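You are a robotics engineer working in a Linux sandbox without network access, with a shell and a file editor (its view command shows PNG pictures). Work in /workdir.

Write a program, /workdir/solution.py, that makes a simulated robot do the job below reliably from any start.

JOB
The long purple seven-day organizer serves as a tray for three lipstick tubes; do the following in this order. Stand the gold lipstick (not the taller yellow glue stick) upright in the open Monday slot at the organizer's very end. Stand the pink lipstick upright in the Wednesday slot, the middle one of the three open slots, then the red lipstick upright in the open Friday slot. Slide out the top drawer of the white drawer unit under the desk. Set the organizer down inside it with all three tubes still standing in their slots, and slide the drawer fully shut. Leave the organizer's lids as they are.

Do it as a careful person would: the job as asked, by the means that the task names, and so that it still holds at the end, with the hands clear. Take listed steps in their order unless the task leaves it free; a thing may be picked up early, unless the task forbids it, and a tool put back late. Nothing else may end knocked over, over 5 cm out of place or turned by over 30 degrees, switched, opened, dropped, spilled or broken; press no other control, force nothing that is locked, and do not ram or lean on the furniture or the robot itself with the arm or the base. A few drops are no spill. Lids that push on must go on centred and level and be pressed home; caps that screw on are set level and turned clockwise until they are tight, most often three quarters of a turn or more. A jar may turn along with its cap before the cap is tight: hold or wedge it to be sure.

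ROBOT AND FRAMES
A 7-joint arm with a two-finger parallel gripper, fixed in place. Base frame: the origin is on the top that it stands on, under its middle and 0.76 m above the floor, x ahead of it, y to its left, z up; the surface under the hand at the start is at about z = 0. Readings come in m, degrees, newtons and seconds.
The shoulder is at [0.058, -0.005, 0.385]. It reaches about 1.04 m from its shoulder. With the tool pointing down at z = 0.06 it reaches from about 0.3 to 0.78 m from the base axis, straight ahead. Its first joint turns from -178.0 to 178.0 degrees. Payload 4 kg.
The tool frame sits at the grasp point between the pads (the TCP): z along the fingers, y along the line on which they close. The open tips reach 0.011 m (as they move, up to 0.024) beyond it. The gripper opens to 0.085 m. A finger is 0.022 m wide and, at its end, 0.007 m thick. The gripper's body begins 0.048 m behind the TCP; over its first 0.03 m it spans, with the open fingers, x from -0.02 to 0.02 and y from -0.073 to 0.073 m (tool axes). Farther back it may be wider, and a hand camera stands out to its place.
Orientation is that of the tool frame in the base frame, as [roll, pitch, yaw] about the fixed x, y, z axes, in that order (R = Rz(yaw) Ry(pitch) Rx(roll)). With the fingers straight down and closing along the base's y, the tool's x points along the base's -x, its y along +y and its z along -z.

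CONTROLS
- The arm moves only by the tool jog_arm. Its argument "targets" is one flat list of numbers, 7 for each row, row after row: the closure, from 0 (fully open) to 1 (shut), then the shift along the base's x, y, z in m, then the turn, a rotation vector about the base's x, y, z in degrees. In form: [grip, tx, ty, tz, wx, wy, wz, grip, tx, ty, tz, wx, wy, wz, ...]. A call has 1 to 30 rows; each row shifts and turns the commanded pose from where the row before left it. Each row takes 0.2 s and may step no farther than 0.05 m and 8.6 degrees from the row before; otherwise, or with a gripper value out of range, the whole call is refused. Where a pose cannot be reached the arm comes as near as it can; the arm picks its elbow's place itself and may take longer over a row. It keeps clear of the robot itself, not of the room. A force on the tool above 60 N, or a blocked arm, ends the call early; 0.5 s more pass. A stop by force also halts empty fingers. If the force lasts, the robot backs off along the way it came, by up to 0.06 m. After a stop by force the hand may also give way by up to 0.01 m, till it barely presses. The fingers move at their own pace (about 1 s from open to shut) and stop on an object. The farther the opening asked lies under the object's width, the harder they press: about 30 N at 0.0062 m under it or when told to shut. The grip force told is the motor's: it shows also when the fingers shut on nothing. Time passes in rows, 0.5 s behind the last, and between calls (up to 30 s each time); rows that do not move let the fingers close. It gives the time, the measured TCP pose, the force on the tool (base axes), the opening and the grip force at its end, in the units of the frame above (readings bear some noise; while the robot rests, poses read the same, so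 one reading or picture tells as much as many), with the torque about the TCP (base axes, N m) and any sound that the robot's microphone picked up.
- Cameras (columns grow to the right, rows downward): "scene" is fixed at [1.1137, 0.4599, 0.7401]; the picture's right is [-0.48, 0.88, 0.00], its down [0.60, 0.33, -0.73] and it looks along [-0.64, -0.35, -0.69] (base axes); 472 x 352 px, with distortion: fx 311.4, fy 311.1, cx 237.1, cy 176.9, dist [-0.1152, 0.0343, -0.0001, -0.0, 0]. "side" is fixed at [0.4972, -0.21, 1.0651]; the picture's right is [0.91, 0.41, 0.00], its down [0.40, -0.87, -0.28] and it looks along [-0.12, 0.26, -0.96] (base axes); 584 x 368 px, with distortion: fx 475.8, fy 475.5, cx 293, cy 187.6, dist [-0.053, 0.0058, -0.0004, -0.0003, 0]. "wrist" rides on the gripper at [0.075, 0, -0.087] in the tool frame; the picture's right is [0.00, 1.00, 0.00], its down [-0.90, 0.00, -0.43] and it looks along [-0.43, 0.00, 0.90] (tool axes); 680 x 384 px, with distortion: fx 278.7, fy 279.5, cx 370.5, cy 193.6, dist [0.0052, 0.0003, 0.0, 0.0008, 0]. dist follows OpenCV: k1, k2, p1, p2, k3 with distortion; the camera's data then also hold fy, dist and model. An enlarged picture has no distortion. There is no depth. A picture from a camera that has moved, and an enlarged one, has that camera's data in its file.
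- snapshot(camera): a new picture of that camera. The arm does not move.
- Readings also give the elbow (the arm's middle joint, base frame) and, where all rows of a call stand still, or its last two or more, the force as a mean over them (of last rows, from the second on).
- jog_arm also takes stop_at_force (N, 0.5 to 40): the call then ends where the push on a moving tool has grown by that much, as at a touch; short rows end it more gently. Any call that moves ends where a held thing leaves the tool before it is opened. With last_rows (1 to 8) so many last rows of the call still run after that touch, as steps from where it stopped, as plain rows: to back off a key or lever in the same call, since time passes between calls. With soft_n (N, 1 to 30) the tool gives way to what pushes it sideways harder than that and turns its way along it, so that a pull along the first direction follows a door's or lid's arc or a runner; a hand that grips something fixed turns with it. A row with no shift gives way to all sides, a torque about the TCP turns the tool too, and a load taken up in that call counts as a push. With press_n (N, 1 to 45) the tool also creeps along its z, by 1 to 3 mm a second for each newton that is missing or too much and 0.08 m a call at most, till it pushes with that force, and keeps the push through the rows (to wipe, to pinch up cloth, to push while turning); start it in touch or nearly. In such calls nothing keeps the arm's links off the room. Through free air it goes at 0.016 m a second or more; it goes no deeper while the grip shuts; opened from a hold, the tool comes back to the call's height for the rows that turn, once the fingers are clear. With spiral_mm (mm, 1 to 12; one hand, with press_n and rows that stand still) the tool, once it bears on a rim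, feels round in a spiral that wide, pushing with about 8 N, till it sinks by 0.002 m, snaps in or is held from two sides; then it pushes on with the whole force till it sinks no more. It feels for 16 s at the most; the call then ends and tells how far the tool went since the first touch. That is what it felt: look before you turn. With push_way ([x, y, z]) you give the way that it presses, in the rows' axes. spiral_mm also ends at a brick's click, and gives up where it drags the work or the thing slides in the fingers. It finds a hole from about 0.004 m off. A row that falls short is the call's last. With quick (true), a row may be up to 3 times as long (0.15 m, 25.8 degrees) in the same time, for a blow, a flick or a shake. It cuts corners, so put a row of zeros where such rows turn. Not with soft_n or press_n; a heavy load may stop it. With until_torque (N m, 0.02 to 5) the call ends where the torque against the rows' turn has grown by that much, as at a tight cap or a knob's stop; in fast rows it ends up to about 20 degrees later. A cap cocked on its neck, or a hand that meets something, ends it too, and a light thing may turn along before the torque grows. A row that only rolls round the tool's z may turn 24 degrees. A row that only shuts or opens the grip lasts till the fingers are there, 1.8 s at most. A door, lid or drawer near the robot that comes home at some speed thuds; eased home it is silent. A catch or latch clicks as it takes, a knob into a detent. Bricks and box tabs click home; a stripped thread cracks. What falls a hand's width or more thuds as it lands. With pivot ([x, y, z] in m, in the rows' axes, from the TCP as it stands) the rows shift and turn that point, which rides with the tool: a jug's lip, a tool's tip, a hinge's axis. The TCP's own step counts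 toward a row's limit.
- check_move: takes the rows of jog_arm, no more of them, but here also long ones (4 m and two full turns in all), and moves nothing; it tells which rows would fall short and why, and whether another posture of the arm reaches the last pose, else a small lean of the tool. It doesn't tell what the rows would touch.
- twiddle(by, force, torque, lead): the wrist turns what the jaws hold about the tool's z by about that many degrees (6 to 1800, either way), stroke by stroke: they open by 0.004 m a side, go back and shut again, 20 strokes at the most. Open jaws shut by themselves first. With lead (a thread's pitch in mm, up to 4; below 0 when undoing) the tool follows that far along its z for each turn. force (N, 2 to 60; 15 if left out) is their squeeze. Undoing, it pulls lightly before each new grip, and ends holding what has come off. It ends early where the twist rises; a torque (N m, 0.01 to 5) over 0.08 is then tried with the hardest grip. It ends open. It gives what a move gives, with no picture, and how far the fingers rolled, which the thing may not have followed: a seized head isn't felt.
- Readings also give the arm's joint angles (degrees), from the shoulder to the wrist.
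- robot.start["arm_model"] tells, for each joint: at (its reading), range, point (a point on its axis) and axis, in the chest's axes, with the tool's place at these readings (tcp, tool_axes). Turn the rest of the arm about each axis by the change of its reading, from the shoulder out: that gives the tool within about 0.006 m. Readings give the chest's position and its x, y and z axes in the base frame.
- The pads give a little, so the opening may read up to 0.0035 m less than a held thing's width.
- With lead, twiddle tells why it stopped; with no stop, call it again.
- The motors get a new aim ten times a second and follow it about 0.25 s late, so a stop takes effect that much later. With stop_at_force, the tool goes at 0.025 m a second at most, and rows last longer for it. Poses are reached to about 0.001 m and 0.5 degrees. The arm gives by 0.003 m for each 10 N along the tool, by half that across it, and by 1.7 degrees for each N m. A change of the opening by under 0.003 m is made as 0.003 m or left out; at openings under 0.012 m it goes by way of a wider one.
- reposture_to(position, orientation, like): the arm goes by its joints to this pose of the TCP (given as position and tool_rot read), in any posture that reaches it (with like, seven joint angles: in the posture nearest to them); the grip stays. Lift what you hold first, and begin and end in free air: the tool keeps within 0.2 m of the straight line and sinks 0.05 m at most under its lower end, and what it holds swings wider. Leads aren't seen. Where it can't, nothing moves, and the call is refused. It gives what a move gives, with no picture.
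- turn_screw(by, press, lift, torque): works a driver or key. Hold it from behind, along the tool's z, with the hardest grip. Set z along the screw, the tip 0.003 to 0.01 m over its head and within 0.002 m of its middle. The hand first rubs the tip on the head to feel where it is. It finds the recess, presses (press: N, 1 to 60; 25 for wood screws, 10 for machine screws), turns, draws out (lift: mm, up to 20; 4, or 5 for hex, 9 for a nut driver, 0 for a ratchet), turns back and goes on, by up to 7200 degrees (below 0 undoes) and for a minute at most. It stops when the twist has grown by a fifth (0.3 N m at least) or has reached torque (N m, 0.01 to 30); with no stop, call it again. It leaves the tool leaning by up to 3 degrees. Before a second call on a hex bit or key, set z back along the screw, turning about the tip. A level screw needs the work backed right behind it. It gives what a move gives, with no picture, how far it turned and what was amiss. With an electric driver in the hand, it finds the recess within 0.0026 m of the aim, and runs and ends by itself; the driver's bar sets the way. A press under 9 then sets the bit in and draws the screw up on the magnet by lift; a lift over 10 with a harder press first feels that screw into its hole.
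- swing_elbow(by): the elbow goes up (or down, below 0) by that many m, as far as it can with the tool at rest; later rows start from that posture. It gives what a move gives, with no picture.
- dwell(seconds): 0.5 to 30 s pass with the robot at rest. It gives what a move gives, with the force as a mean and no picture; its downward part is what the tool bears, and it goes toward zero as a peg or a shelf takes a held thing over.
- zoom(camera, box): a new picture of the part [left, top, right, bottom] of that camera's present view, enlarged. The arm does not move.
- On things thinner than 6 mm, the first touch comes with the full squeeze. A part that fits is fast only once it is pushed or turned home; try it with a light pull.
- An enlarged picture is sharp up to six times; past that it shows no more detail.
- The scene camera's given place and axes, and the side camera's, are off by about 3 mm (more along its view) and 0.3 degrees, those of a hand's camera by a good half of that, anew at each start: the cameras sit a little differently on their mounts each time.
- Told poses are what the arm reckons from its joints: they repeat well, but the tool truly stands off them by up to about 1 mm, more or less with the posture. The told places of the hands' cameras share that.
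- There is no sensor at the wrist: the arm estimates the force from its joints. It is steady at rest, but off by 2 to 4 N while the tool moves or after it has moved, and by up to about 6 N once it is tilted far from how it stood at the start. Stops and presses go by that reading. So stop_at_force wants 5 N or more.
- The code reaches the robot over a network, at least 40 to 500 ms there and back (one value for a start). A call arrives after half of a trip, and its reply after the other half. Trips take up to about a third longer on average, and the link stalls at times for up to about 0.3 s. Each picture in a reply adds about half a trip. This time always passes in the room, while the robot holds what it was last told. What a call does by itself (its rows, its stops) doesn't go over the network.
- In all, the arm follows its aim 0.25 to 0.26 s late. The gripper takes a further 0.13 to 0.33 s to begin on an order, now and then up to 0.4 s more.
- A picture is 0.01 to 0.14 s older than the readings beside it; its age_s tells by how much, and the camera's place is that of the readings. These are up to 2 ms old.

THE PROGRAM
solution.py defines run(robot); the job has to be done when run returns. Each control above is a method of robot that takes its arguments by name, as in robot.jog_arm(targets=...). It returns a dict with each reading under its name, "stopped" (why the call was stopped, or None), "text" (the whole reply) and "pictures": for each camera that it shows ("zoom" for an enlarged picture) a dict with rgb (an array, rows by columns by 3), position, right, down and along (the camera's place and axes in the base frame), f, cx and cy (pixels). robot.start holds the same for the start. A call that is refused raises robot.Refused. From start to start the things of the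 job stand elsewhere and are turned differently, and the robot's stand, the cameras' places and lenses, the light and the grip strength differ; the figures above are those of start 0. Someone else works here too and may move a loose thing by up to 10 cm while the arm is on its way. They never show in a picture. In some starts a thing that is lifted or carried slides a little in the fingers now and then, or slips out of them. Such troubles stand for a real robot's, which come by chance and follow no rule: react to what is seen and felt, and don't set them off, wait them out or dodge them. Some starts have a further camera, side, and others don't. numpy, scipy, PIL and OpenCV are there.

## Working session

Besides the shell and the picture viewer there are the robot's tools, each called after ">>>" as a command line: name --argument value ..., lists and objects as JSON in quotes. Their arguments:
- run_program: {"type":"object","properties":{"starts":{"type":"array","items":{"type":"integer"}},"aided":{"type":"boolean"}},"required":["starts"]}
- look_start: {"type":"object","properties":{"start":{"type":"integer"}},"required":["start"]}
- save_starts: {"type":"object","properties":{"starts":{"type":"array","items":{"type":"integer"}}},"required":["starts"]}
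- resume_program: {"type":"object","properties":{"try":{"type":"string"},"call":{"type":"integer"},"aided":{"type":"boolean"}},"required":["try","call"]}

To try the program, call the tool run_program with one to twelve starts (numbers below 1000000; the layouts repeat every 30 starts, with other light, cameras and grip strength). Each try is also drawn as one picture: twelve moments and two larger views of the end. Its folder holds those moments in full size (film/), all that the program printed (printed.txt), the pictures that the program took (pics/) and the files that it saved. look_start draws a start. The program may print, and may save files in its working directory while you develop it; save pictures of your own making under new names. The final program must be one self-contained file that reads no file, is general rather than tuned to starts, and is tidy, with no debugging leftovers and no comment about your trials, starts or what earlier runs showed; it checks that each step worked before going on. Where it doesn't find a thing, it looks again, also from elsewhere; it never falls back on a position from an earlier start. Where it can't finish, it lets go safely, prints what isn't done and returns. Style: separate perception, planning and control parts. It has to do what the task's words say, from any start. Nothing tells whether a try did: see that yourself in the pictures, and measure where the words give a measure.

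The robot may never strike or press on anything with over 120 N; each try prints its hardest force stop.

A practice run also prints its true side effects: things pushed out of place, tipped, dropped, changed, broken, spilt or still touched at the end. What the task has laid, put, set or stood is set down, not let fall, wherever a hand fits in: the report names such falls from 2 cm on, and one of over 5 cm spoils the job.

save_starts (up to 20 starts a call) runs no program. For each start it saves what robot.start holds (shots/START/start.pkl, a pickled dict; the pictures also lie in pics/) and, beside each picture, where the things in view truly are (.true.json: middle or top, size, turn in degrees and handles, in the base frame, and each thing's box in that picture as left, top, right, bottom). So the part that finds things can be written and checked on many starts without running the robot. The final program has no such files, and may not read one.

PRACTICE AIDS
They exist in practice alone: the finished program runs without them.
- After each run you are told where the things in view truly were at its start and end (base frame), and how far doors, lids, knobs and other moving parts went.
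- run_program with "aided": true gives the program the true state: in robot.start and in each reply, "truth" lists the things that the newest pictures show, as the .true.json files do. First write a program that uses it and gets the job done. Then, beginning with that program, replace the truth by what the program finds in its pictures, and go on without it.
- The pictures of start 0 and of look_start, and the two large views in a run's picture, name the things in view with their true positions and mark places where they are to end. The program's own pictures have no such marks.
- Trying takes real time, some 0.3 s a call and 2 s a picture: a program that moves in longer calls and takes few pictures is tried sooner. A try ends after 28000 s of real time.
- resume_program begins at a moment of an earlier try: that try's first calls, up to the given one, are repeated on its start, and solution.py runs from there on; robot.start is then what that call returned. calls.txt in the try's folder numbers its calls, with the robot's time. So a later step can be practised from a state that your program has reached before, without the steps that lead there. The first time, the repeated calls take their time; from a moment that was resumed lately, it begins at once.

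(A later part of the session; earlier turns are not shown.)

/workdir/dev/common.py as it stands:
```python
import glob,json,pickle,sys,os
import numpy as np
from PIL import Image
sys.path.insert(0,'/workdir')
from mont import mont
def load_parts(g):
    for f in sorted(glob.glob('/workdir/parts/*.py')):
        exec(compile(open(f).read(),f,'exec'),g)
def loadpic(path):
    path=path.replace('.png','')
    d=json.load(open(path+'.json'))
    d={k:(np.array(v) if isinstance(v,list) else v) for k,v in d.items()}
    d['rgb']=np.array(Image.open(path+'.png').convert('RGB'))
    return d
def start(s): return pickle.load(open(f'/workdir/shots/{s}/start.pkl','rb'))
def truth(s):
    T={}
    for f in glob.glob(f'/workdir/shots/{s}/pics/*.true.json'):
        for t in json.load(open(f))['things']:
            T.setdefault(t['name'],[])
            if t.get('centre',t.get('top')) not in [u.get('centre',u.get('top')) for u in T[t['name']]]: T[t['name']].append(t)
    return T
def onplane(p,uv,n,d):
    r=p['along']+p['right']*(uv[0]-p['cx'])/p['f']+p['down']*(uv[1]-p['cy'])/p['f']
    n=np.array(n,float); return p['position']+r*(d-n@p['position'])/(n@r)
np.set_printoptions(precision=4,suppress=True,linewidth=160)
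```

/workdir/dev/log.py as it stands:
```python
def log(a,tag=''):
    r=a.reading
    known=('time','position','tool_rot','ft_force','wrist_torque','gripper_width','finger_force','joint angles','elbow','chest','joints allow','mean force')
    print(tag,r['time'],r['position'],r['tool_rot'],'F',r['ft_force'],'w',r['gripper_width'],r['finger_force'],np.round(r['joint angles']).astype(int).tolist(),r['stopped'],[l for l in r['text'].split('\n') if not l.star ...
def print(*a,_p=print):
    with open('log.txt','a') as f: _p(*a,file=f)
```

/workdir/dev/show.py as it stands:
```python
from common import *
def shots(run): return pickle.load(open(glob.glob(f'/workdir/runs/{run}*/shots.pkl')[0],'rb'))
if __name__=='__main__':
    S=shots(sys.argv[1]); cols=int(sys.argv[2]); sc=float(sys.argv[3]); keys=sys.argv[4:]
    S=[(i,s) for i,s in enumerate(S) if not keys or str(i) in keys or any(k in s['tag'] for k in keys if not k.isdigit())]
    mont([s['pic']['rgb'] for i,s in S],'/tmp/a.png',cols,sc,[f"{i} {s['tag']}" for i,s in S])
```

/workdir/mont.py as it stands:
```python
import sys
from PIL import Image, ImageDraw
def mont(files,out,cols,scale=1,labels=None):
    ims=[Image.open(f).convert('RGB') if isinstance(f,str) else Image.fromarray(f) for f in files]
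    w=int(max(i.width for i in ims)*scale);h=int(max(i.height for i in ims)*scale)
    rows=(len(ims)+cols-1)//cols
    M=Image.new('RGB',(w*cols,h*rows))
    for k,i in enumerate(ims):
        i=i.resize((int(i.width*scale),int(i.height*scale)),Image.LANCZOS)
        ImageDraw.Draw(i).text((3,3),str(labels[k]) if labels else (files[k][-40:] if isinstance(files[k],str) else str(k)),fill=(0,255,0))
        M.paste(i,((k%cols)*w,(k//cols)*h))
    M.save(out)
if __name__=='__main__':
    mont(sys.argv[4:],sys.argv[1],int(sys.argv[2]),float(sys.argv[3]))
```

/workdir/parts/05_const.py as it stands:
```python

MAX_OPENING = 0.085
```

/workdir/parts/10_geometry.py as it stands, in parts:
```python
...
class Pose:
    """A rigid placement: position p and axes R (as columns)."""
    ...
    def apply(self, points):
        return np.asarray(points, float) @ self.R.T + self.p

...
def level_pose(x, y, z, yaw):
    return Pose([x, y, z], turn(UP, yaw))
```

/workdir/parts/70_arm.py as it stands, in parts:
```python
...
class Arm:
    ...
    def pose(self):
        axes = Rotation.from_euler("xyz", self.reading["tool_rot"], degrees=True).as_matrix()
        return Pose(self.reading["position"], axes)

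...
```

View /tmp/a.png

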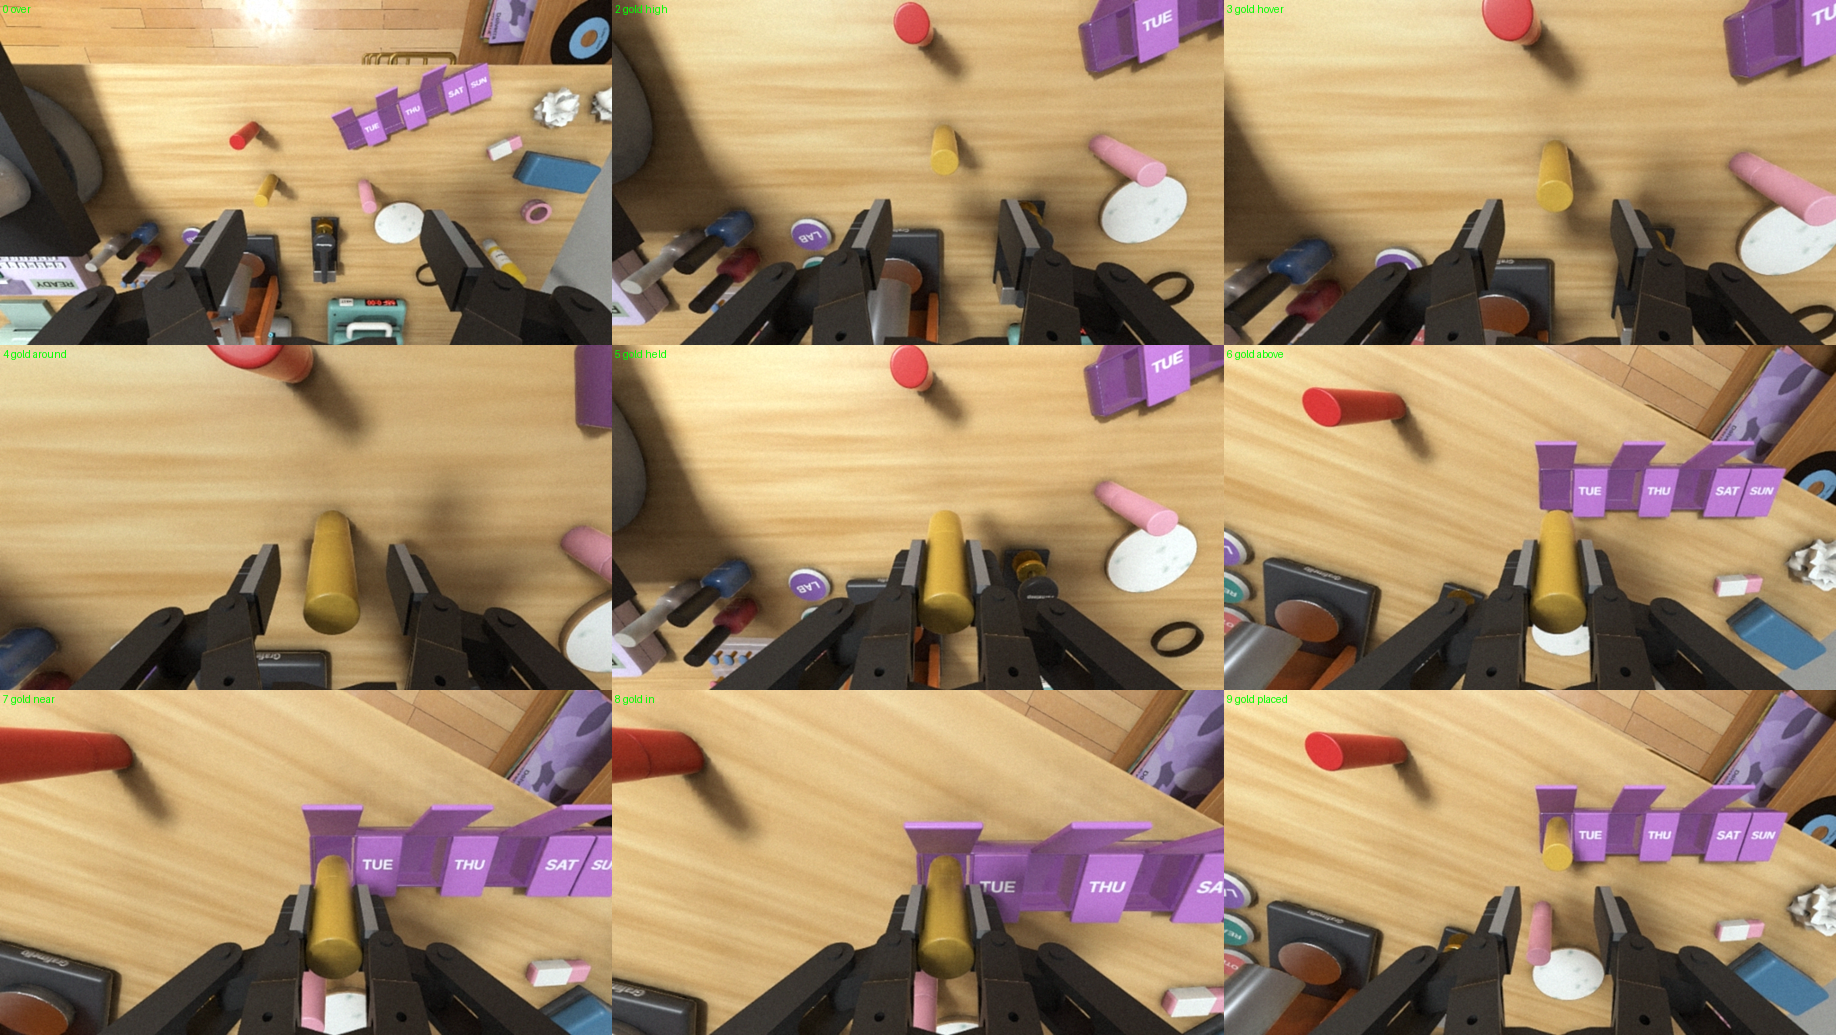

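```bash
cd /workdir/dev; python3 show.py 008_start0 3 0.9 26 27 28 29 30 31 32 34 35 36 37 38; cp /tmp/a.png /tmp/b.png;  python3 show.py 008_start0 3 0.9 39 40 41 42 43 44 45 46 48 49 50 33
```

```text
(no output)
```

View /tmp/b.png

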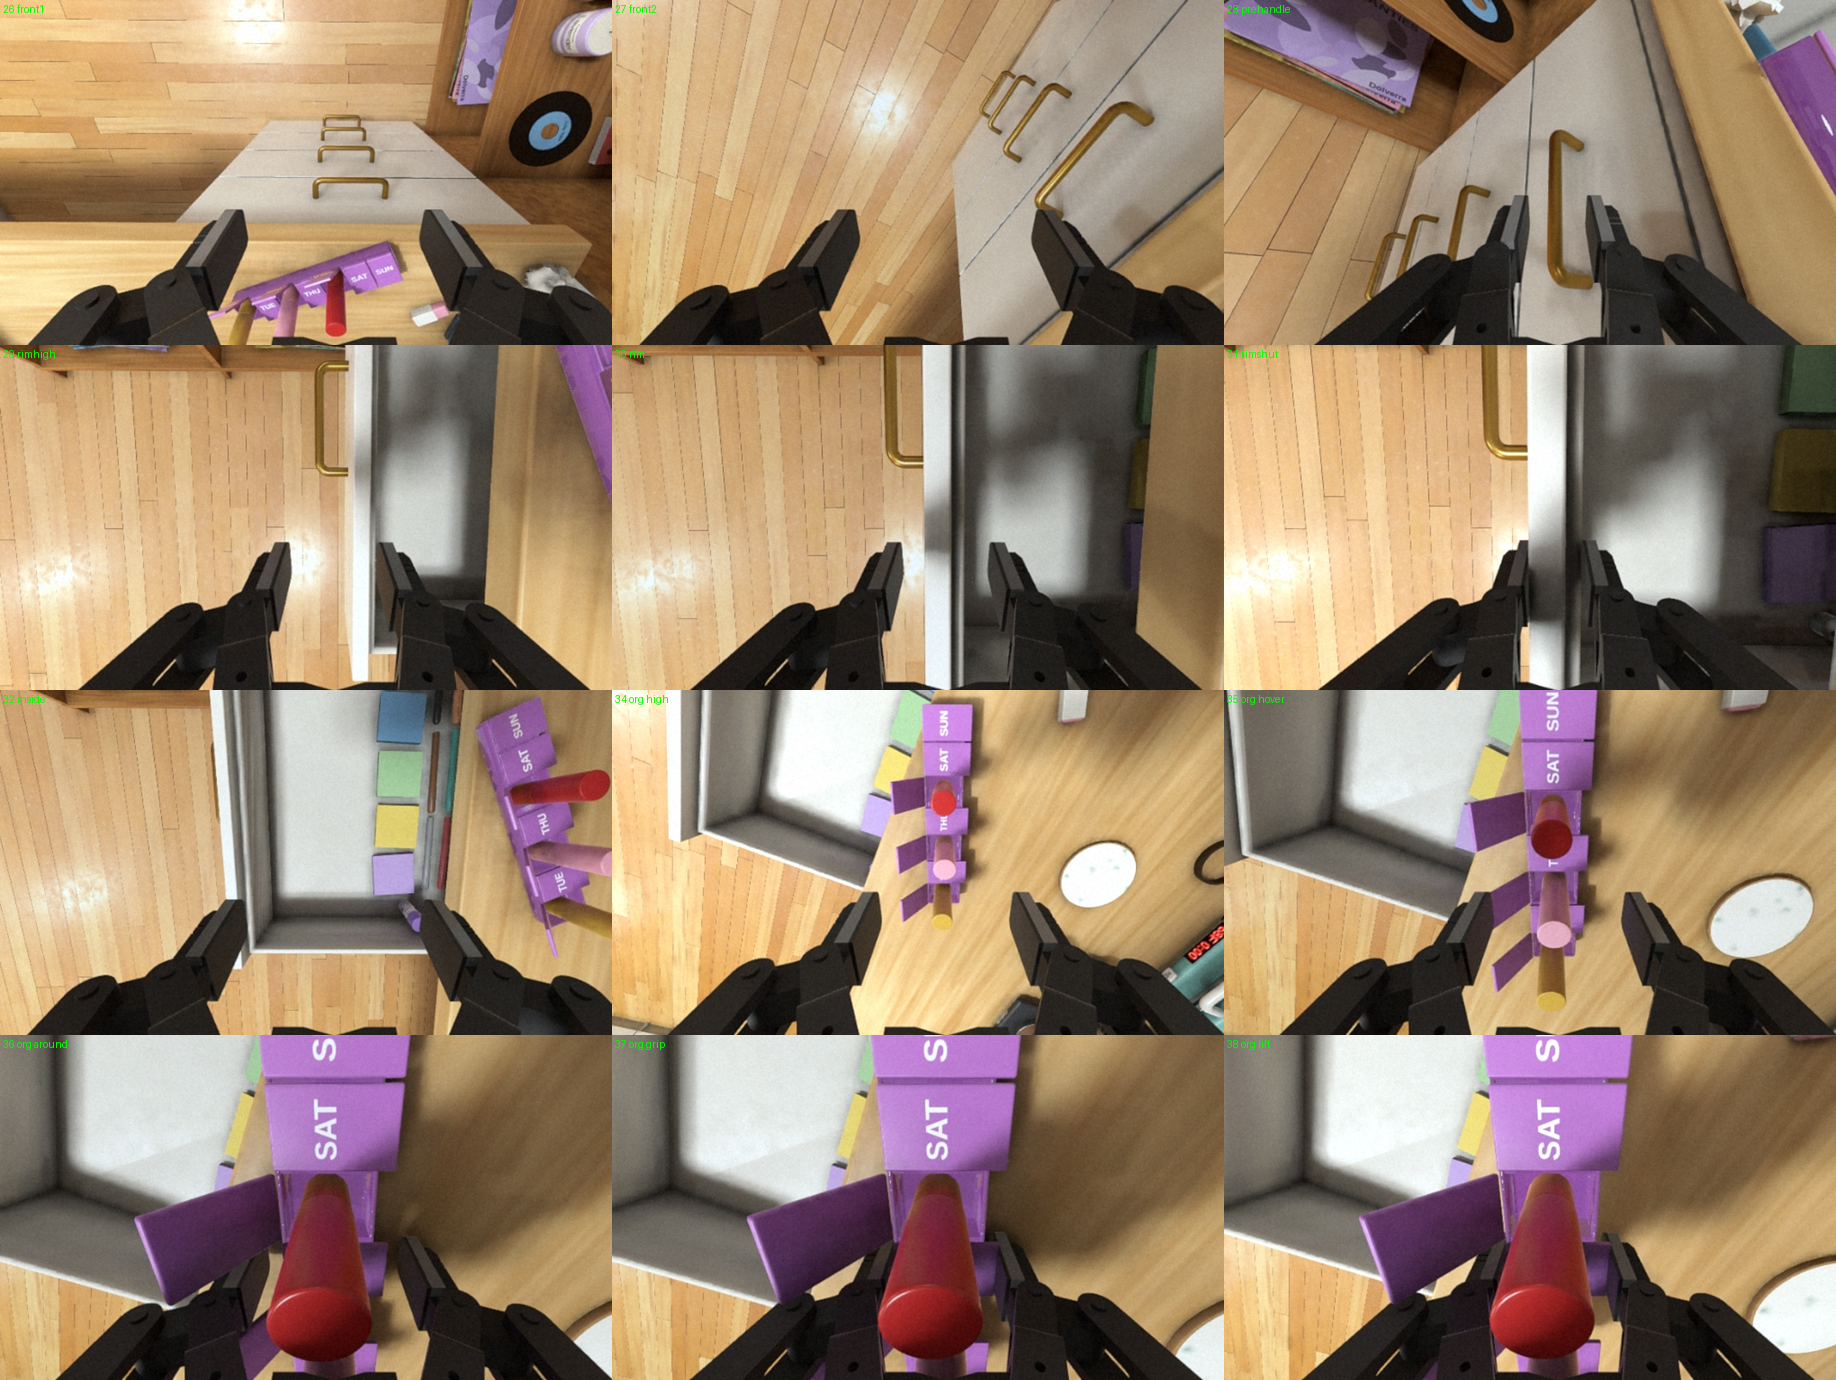

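View /tmp/a.png

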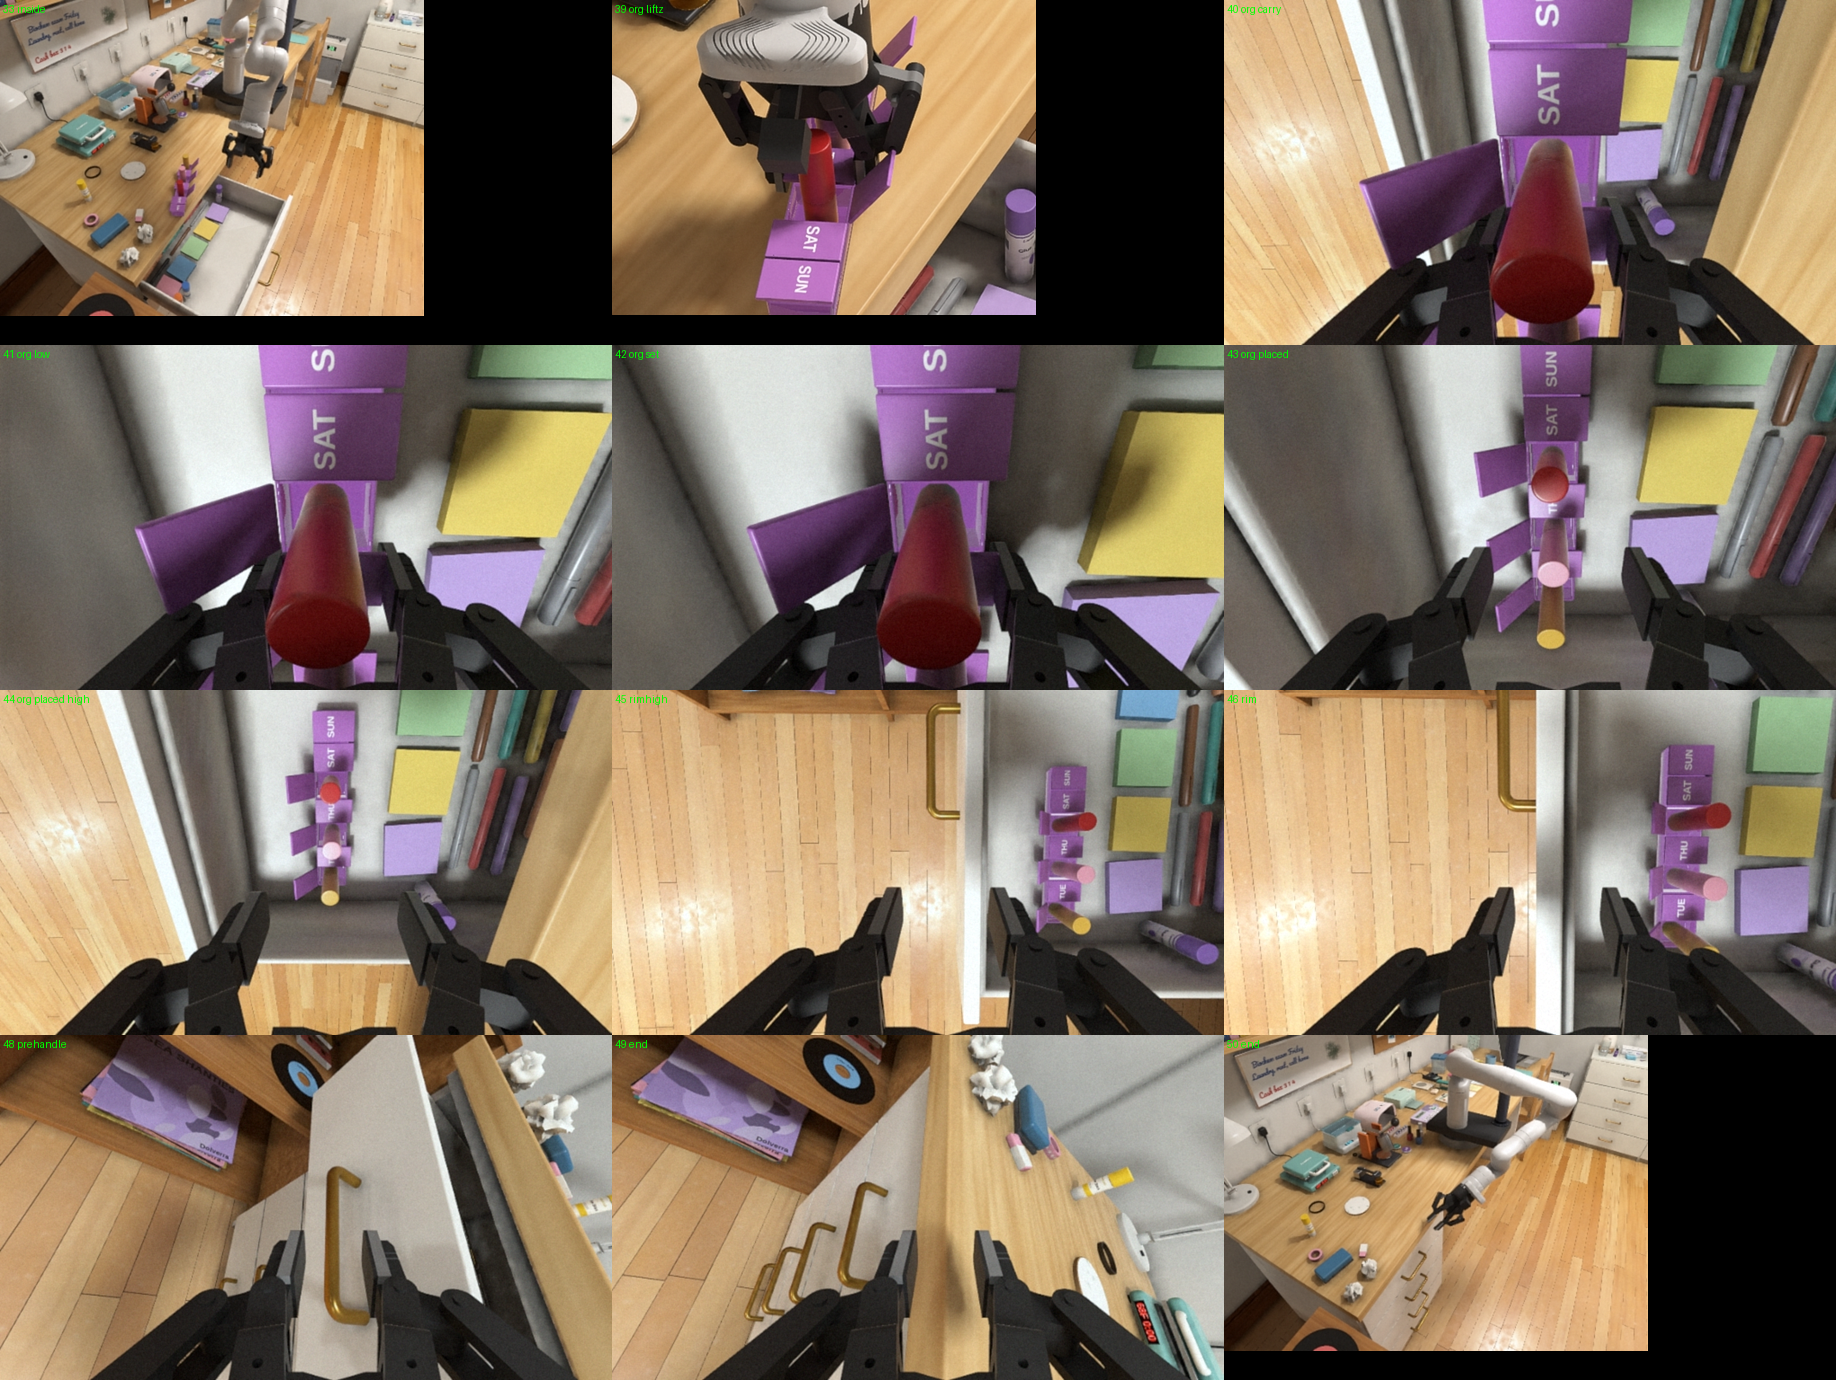

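```bash
cd /workdir; cat > parts/20_camera.py <<'E'
# ------------------------------------------------------------------ perception: pictures

class View:
    """One picture with its camera's place and lens."""

    def __init__(self, picture, correction=np.zeros(3)):
        self.rgb = np.asarray(picture["rgb"])
        self.height, self.width = self.rgb.shape[:2]
        axes = np.column_stack([picture["right"], picture["down"], picture["along"]])
        self.pose = Pose(np.array(picture["position"]) + correction, Rotation.from_matrix(axes).as_matrix())
        self.focal = np.array([picture["f"], picture.get("fy", picture["f"])], float)
        self.centre = np.array([picture["cx"], picture["cy"]], float) - PIXEL_SHIFT
        self.dist = np.array(picture.get("dist", np.zeros(5)), float)

    def _distort(self, xy):
        k1, k2, p1, p2, k3 = self.dist
        x, y = xy[..., 0], xy[..., 1]
        r2 = np.minimum(x * x + y * y, 2.5)
        gain = 1 + r2 * (k1 + r2 * (k2 + r2 * k3))
        return np.stack([x * gain + 2 * p1 * x * y + p2 * (r2 + 2 * x * x),
                         y * gain + 2 * p2 * x * y + p1 * (r2 + 2 * y * y)], -1)

    def project(self, points):
        """Pixels (column, row) of points in the base frame; points behind the camera land far outside."""
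        local = self.pose.local(points)
        xy = np.where(local[..., 2:] > 0.005, local[..., :2] / np.maximum(local[..., 2:], 0.005), 20.0)
        return self._distort(xy) * self.focal + self.centre

    def rays(self, pixels):
        seen = (np.asarray(pixels, float) - self.centre) / self.focal
        xy = seen.copy()
        for _ in range(8):
            xy += seen - self._distort(xy)
        return np.concatenate([xy, np.ones_like(xy[..., :1])], -1) @ self.pose.R.T

    def on_level(self, pixels, z):
        """Where the pixels' rays meet the level z."""
        rays = self.rays(pixels)
        return self.pose.p + rays * (z - self.pose.p[2]) / np.minimum(rays[..., 2:], -1e-3)

    def contains(self, pixels, margin=0):
        u, v = pixels[..., 0], pixels[..., 1]
        return (u >= margin) & (v >= margin) & (u <= self.width - 1 - margin) & (v <= self.height - 1 - margin)

    def sample(self, image, pixels, outside=0.0):
        """Values of a per-pixel map at fractional pixels."""
        return ndimage.map_coordinates(image, [pixels[..., 1], pixels[..., 0]], order=1, cval=outside)
E
echo "PIXEL_SHIFT = 0.0" >> parts/05_const.py
cd dev; cat > c1.py <<'P'
from show import *
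load_parts(globals())
def hullmask(v,pts,er=1):
    uv=v.project(pts); m=np.zeros((v.height,v.width),np.uint8)
    if np.abs(uv).max()>3000: return m>0
    cv2.fillConvexPoly(m,np.round(cv2.convexHull(uv.astype(np.float32))*16).astype(np.int32),1,8,4)
    return cv2.erode(m,np.ones((2*er+1,2*er+1),np.uint8))>0
a=np.linspace(0,6.283,24)
def cyl(c,z0=0.0,z1=0.075,r=0.0105): return np.array([[c[0]+r*np.cos(t),c[1]+r*np.sin(t),z] for t in a for z in (z0,z1)])
rows={}
for s in range(30):
    S=start(s); T=truth(s)
    o=T['pill organizer'][0]; O=level_pose(*o['centre'][:2],0,o['yaw'])
    d=T['desk top drawer'][0] if 'desk top drawer' in T else None
    ls=[np.array(t['centre']) for t in T['lipstick']]
    # red-gold distance .092
    i,j=min(itertools.combinations(range(3),2),key=lambda ij:np.linalg.norm(ls[ij[0]]-ls[ij[1]])); k=3-i-j
    g,r=(i,j) if np.linalg.norm(ls[i]-ls[k])<np.linalg.norm(ls[j]-ls[k]) else (j,i)
    for cam,p in S['pictures'].items():
        v=View(p); rgb=cv2.GaussianBlur(v.rgb.astype(np.float32),(0,0),0.7)
        L=np.log(rgb+8); ch=np.dstack([L[...,0]-L[...,1],L[...,2]-L[...,1],rgb.max(2)])
        M={'gold':hullmask(v,cyl(ls[g])),'pink':hullmask(v,cyl(ls[k])),'red':hullmask(v,cyl(ls[r])),
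           'org':hullmask(v,O.apply([[x,y,z] for x in(-.108,.108) for y in (-.02,.02) for z in (0,.02)])),
           'wood':hullmask(v,cyl((ls[g]+ls[r]+ls[k])/3+0.0,0,0.001,0.025))}
        for n,m in M.items():
            if m.sum()>15: rows.setdefault((cam,n),[]).append(np.r_[s,np.median(ch[m],0),np.percentile(ch[m][:,:2],[15,85],axis=0).T.ravel()])
for k in sorted(rows):
    A=np.array(rows[k]); print(k,len(A),'rg',np.percentile(A[:,1],[0,10,50,90,100]).round(2),'bg',np.percentile(A[:,2],[0,10,50,90,100]).round(2),'v',np.percentile(A[:,3],[0,50,100]).round(),'within',np.median(A[:,4:],0).round(2))
P
python3 c1.py; python3 - <<'P'
from common import *
mont([start(s)['pictures']['wrist']['rgb'] for s in range(30)],'/tmp/a.png',5,0.56,list(range(30)))
P
```

```text
Traceback (most recent call last):
  File "/workdir/dev/c1.py", line 17, in <module>
    i,j=min(itertools.combinations(range(3),2),key=lambda ij:np.linalg.norm(ls[ij[0]]-ls[ij[1]])); k=3-i-j
        ~~~^^^^^^^^^^^^^^^^^^^^^^^^^^^^^^^^^^^^^^^^^^^^^^^^^^^^^^^^^^^^^^^^^^^^^^^^^^^^^^^^^^^^^^
  File "/workdir/dev/c1.py", line 17, in <lambda>
    i,j=min(itertools.combinations(range(3),2),key=lambda ij:np.linalg.norm(ls[ij[0]]-ls[ij[1]])); k=3-i-j
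                                                                                      ~~^^^^^^^
IndexError: list index out of range
```

View /tmp/a.png

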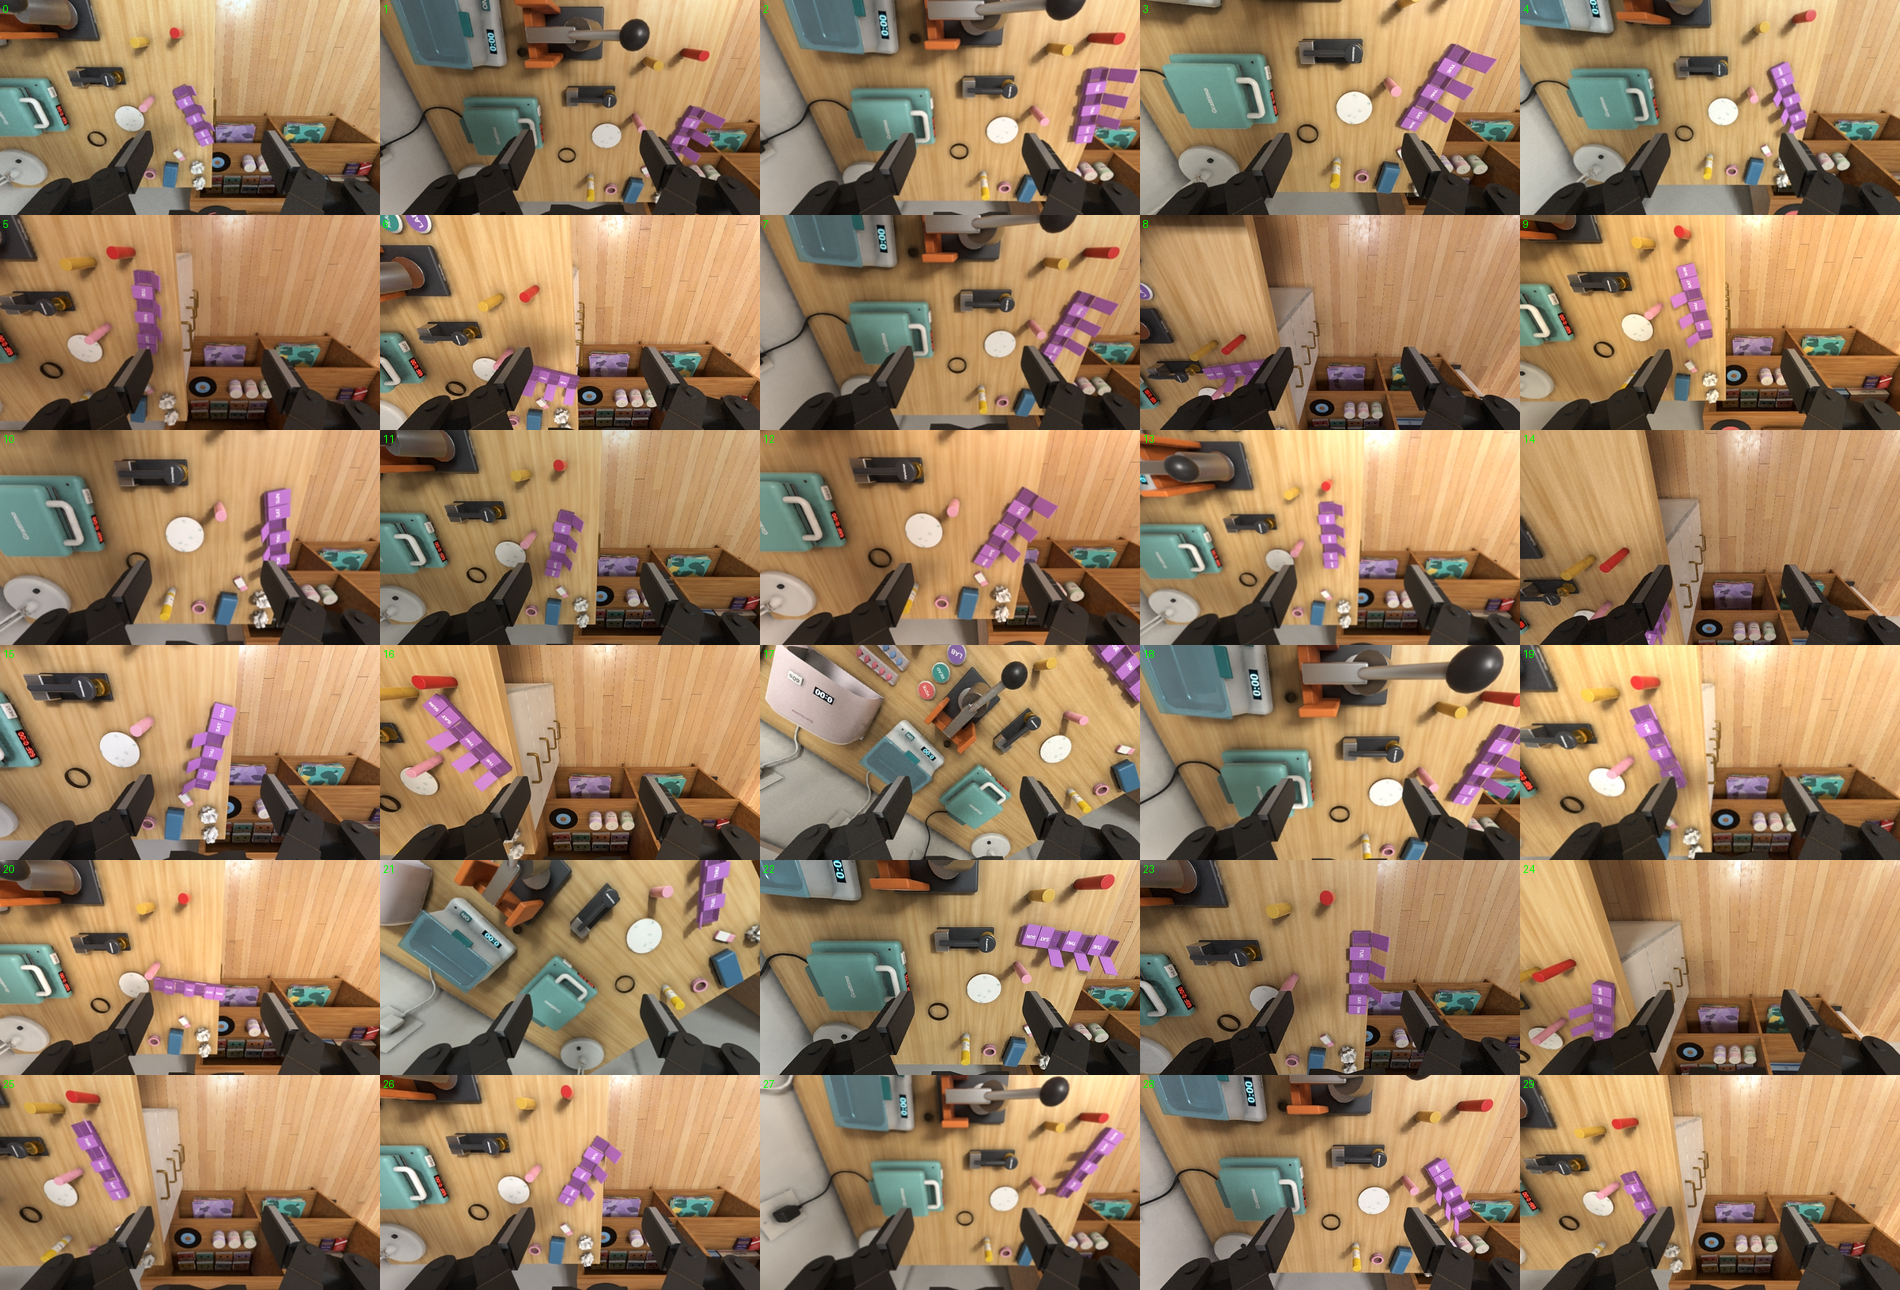

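```bash
cd /workdir/dev; cat >> common.py <<'P'
def layout(s):
    """true desk frame (origin under handle centre at y=0), organizer xy/yaw, lipsticks"""
    T=truth(s%30); s=s%30
    o=T['pill organizer'][0]
    out=np.array([0,1.,0]) if s not in (17,21) else np.array([-1,1.,0])/2**.5
    along=np.cross(out,[0,0,1.])
    ref={'gold':(-0.275,-0.05),'pink':(-0.115,-0.06),'red':(-0.295,0.04)}
    ls=[np.array(t['centre'])*[1,1,0] for t in T['lipstick']]
    best=None
    for n,(x,y) in ref.items():
        org=ls[0]-x*along-y*out
        P={m:org+a*along+b*out for m,(a,b) in ref.items()}
        e=sum(min(np.linalg.norm(l-p) for p in P.values()) for l in ls)
        if best is None or e<best[0]: best=(e,org,P)
    return dict(origin=best[1],out=out,along=along,tubes=best[2],org=o['centre'],yaw=o['yaw'],handle=best[1]+0.14*out+[0,0,-0.138])
P
python3 - <<'P'
import re
s=open('c1.py').read()
a=s.index("    d=T['desk top"); b=s.index("    for cam,p in")
s=s[:a]+"    Y=layout(s); ls=[Y['tubes'][n] for n in ('gold','pink','red')]; g,k,r=0,1,2\n"+s[b:]
open('c1.py','w').write(s)
P
python3 c1.py; python3 - <<'P'
from common import *
for s in range(30):
    Y=layout(s); S=start(s); print(s,Y['handle'].round(3),Y['org'],Y['yaw'],S['position'],list(S['pictures']),np.round(S['pictures']['scene']['position'],2), S['pictures']['wrist']['rgb'].shape, S['pictures']['wrist']['f'])
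P
```

```text
('scene', 'gold') 30 rg [0.22 0.24 0.29 0.35 0.43] bg [-0.83 -0.8  -0.76 -0.67 -0.63] v [135. 176. 231.] within [ 0.24  0.34 -0.85 -0.54]
('scene', 'org') 30 rg [0.4  0.42 0.45 0.49 0.52] bg [0.32 0.38 0.43 0.46 0.48] v [123. 146. 210.] within [0.36 0.51 0.26 0.49]
('scene', 'pink') 30 rg [0.31 0.34 0.38 0.41 0.51] bg [-0.17 -0.1  -0.02  0.03  0.04] v [145. 184. 247.] within [ 0.32  0.43 -0.16  0.03]
('scene', 'red') 30 rg [0.67 0.79 0.94 1.07 1.13] bg [-0.47 -0.4  -0.35 -0.27 -0.25] v [123. 167. 221.] within [ 0.46  1.12 -0.41 -0.29]
('scene', 'wood') 30 rg [0.18 0.2  0.23 0.29 0.64] bg [-0.42 -0.41 -0.38 -0.18  0.09] v [159. 207. 240.] within [ 0.23  0.25 -0.4  -0.37]
('side', 'gold') 30 rg [0.2  0.22 0.27 0.32 0.37] bg [-0.8  -0.74 -0.69 -0.63 -0.58] v [120. 170. 240.] within [ 0.23  0.33 -0.76 -0.57]
('side', 'org') 30 rg [0.37 0.4  0.43 0.46 0.47] bg [0.37 0.41 0.44 0.47 0.48] v [117. 159. 197.] within [0.36 0.47 0.31 0.49]
('side', 'pink') 30 rg [0.28 0.31 0.36 0.4  0.51] bg [-0.08 -0.06  0.01  0.05  0.09] v [126. 200. 252.] within [ 0.33  0.39 -0.14  0.06]
('side', 'red') 30 rg [0.57 0.64 0.76 0.89 0.91] bg [-0.42 -0.39 -0.3  -0.22 -0.2 ] v [111. 167. 231.] within [ 0.51  1.05 -0.4  -0.1 ]
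('side', 'wood') 30 rg [0.16 0.18 0.22 0.25 0.41] bg [-0.43 -0.4  -0.36 -0.3   0.26] v [101. 198. 242.] within [ 0.21  0.23 -0.38 -0.34]
('wrist', 'gold') 26 rg [0.17 0.22 0.29 0.34 0.35] bg [-0.88 -0.86 -0.76 -0.7  -0.64] v [145. 182. 253.] within [ 0.22  0.33 -0.82 -0.65]
('wrist', 'org') 30 rg [0.2  0.4  0.45 0.49 0.52] bg [-0.11  0.38  0.45  0.48  0.5 ] v [ 39. 149. 210.] within [0.37 0.5  0.25 0.48]
('wrist', 'pink') 30 rg [0.27 0.32 0.39 0.43 0.44] bg [-0.07 -0.06  0.01  0.05  0.11] v [135. 209. 253.] within [ 0.31  0.43 -0.11  0.06]
('wrist', 'red') 24 rg [0.73 0.92 1.03 1.2  1.23] bg [-0.41 -0.4  -0.27 -0.09 -0.02] v [128. 182. 249.] within [ 0.69  1.25 -0.36 -0.06]
('wrist', 'wood') 29 rg [0.17 0.19 0.21 0.3  0.47] bg [-0.47 -0.4  -0.36 -0.31  0.46] v [143. 227. 244.] within [ 0.2   0.23 -0.38 -0.33]
0 [ 0.665  0.14  -0.138] [0.61, 0.072, 0.01] 24.0 [0.4453, 0.1096, 0.3584] ['scene', 'wrist', 'side'] [1.11 0.46 0.74] (384, 680, 3) 278.7
1 [ 0.765  0.14  -0.138] [0.723, 0.089, 0.01] -13.0 [0.5032, -0.2013, 0.3219] ['scene', 'wrist', 'side'] [0.63 0.68 0.81] (384, 680, 3) 278.7
2 [ 0.715  0.14  -0.138] [0.594, 0.086, 0.01] 7.0 [0.4864, -0.2427, 0.3063] ['scene', 'wrist', 'side'] [0.91 0.62 0.79] (384, 680, 3) 278.7
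3 [ 0.665  0.14  -0.138] [0.572, 0.045, 0.01] -22.0 [0.5211, -0.1576, 0.2855] ['scene', 'wrist', 'side'] [1.   0.52 0.78] (384, 680, 3) 278.7
4 [ 0.715  0.14  -0.138] [0.624, 0.055, 0.01] -153.0 [0.5277, -0.1294, 0.3499] ['scene', 'wrist', 'side'] [0.43 0.79 0.68] (384, 680, 3) 278.7
5 [ 0.765  0.14  -0.138] [0.615, 0.055, 0.01] -5.0 [0.5389, 0.2055, 0.2869] ['scene', 'wrist', 'side'] [1.17 0.65 1.12] (384, 680, 3) 278.7
6 [ 0.765  0.14  -0.138] [0.735, 0.033, 0.01] -108.0 [0.4568, 0.166, 0.2934] ['scene', 'wrist', 'side'] [0.76 0.85 0.59] (384, 680, 3) 278.7
7 [ 0.715  0.14  -0.138] [0.617, 0.034, 0.01] -16.0 [0.4886, -0.2397, 0.3119] ['scene', 'wrist', 'side'] [0.31 0.59 0.85] (384, 680, 3) 278.7
8 [ 0.715  0.14  -0.138] [0.533, 0.005, 0.01] -82.0 [0.2557, 0.3551, 0.3208] ['scene', 'wrist', 'side'] [0.86 0.68 0.76] (384, 680, 3) 278.7
9 [ 0.715  0.14  -0.138] [0.593, 0.05, 0.01] -168.0 [0.5267, 0.1338, 0.3462] ['scene', 'wrist', 'side'] [0.66 0.87 0.57] (384, 680, 3) 278.7
10 [ 0.665  0.14  -0.138] [0.619, 0.08, 0.01] -168.0 [0.5367, -0.0856, 0.2646] ['scene', 'wrist', 'side'] [0.77 0.76 0.68] (384, 680, 3) 278.7
11 [ 0.715  0.14  -0.138] [0.636, 0.015, 0.01] -15.0 [0.4916, 0.0962, 0.3302] ['scene', 'wrist', 'side'] [1.25 0.12 0.8 ] (384, 680, 3) 278.7
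12 [ 0.665  0.14  -0.138] [0.617, 0.059, 0.01] -28.0 [0.5424, -0.032, 0.2807] ['scene', 'wrist', 'side'] [0.79 0.54 0.88] (384, 680, 3) 278.7
13 [ 0.715  0.14  -0.138] [0.578, 0.035, 0.01] 2.0 [0.4505, 0.0922, 0.3606] ['scene', 'wrist', 'side'] [1.06 0.39 0.86] (384, 680, 3) 278.7
14 [ 0.715  0.14  -0.138] [0.662, 0.068, 0.01] -20.0 [0.2992, 0.2965, 0.2579] ['scene', 'wrist', 'side'] [0.41 0.81 0.64] (384, 680, 3) 278.7
15 [ 0.715  0.14  -0.138] [0.668, 0.08, 0.01] 167.0 [0.5886, 0.069, 0.2577] ['scene', 'wrist', 'side'] [0.19 0.56 0.82] (384, 680, 3) 278.7
16 [ 0.665  0.14  -0.138] [0.496, 0.05, 0.01] -148.0 [0.4379, 0.321, 0.275] ['scene', 'wrist', 'side'] [0.88 0.49 0.88] (384, 680, 3) 278.7
17 [ 0.407  0.605 -0.138] [0.35, 0.484, 0.01] 53.0 [0.4489, 0.1, 0.3605] ['scene', 'wrist', 'side'] [0.38 1.14 0.75] (384, 680, 3) 278.7
18 [ 0.715  0.14  -0.138] [0.588, 0.086, 0.01] -13.0 [0.4621, -0.2444, 0.2594] ['scene', 'wrist', 'side'] [0.87 0.57 0.85] (384, 680, 3) 278.7
19 [ 0.765  0.14  -0.138] [0.622, 0.03, 0.01] 16.0 [0.5409, 0.1907, 0.2663] ['scene', 'wrist', 'side'] [0.12 0.54 0.76] (384, 680, 3) 278.7
20 [ 0.765  0.14  -0.138] [0.724, 0.035, 0.01] 82.0 [0.5367, 0.0898, 0.3356] ['scene', 'wrist', 'side'] [0.63 0.72 0.78] (384, 680, 3) 278.7
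21 [ 0.371  0.569 -0.138] [0.393, 0.467, 0.01] -168.0 [0.5103, 0.1862, 0.3307] ['scene', 'wrist', 'side'] [-0.35  0.49  0.77] (384, 680, 3) 278.7
22 [ 0.715  0.14  -0.138] [0.536, 0.046, 0.01] -99.0 [0.5108, -0.1844, 0.2759] ['scene', 'wrist', 'side'] [0.16 0.63 0.74] (384, 680, 3) 278.7
23 [ 0.765  0.14  -0.138] [0.644, 0.103, 0.01] -1.0 [0.5385, 0.0715, 0.255] ['scene', 'wrist', 'side'] [-0.04  0.85  0.9 ] (384, 680, 3) 278.7
24 [ 0.665  0.14  -0.138] [0.524, 0.073, 0.01] 162.0 [0.2936, 0.4142, 0.2579] ['scene', 'wrist', 'side'] [0.72 0.56 0.88] (384, 680, 3) 278.7
25 [ 0.665  0.14  -0.138] [0.526, 0.02, 0.01] 15.0 [0.4657, 0.3024, 0.3313] ['scene', 'wrist', 'side'] [-0.12  0.55  0.63] (384, 680, 3) 278.7
26 [ 0.715  0.14  -0.138] [0.614, 0.068, 0.01] -30.0 [0.5251, 0.0802, 0.3301] ['scene', 'wrist', 'side'] [0.77 0.77 0.69] (384, 680, 3) 278.7
27 [ 0.715  0.14  -0.138] [0.552, 0.085, 0.01] 156.0 [0.4766, -0.262, 0.3606] ['scene', 'wrist', 'side'] [0.77 0.53 0.9 ] (384, 680, 3) 278.7
28 [ 0.715  0.14  -0.138] [0.636, 0.069, 0.01] -142.0 [0.498, -0.2168, 0.3132] ['scene', 'wrist', 'side'] [0.92 0.66 0.75] (384, 680, 3) 278.7
29 [ 0.715  0.14  -0.138] [0.664, 0.016, 0.01] 14.0 [0.4644, 0.2818, 0.3471] ['scene', 'wrist', 'side'] [0.17 0.76 0.59] (384, 680, 3) 278.7
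```

```bash
cd /workdir/dev; cat > c2.py <<'P'
from show import *
load_parts(globals())
ims=[]
for run,ids in (('008_start0',(3,14,24,26)),('008_start8',(0,22,35,43))):
    S=shots(run)
    for i in ids:
        rgb=S[i]['pic']['rgb']; f=cv2.GaussianBlur(rgb.astype(np.float32),(0,0),0.7)
        L=np.log(f+8); rg=L[...,0]-L[...,1]; bg=L[...,2]-L[...,1]
        col=lambda a,lo,hi: cv2.applyColorMap(np.clip((a-lo)/(hi-lo)*255,0,255).astype(np.uint8),cv2.COLORMAP_TURBO)[...,::-1]
        ims+= [rgb,col(rg,-0.1,1.1),col(bg,-1,0.6)]
mont(ims[:12],'/tmp/a.png',3,0.9); mont(ims[12:],'/tmp/b.png',3,0.9)
P
python3 c2.py
```

```text
(no output)
```

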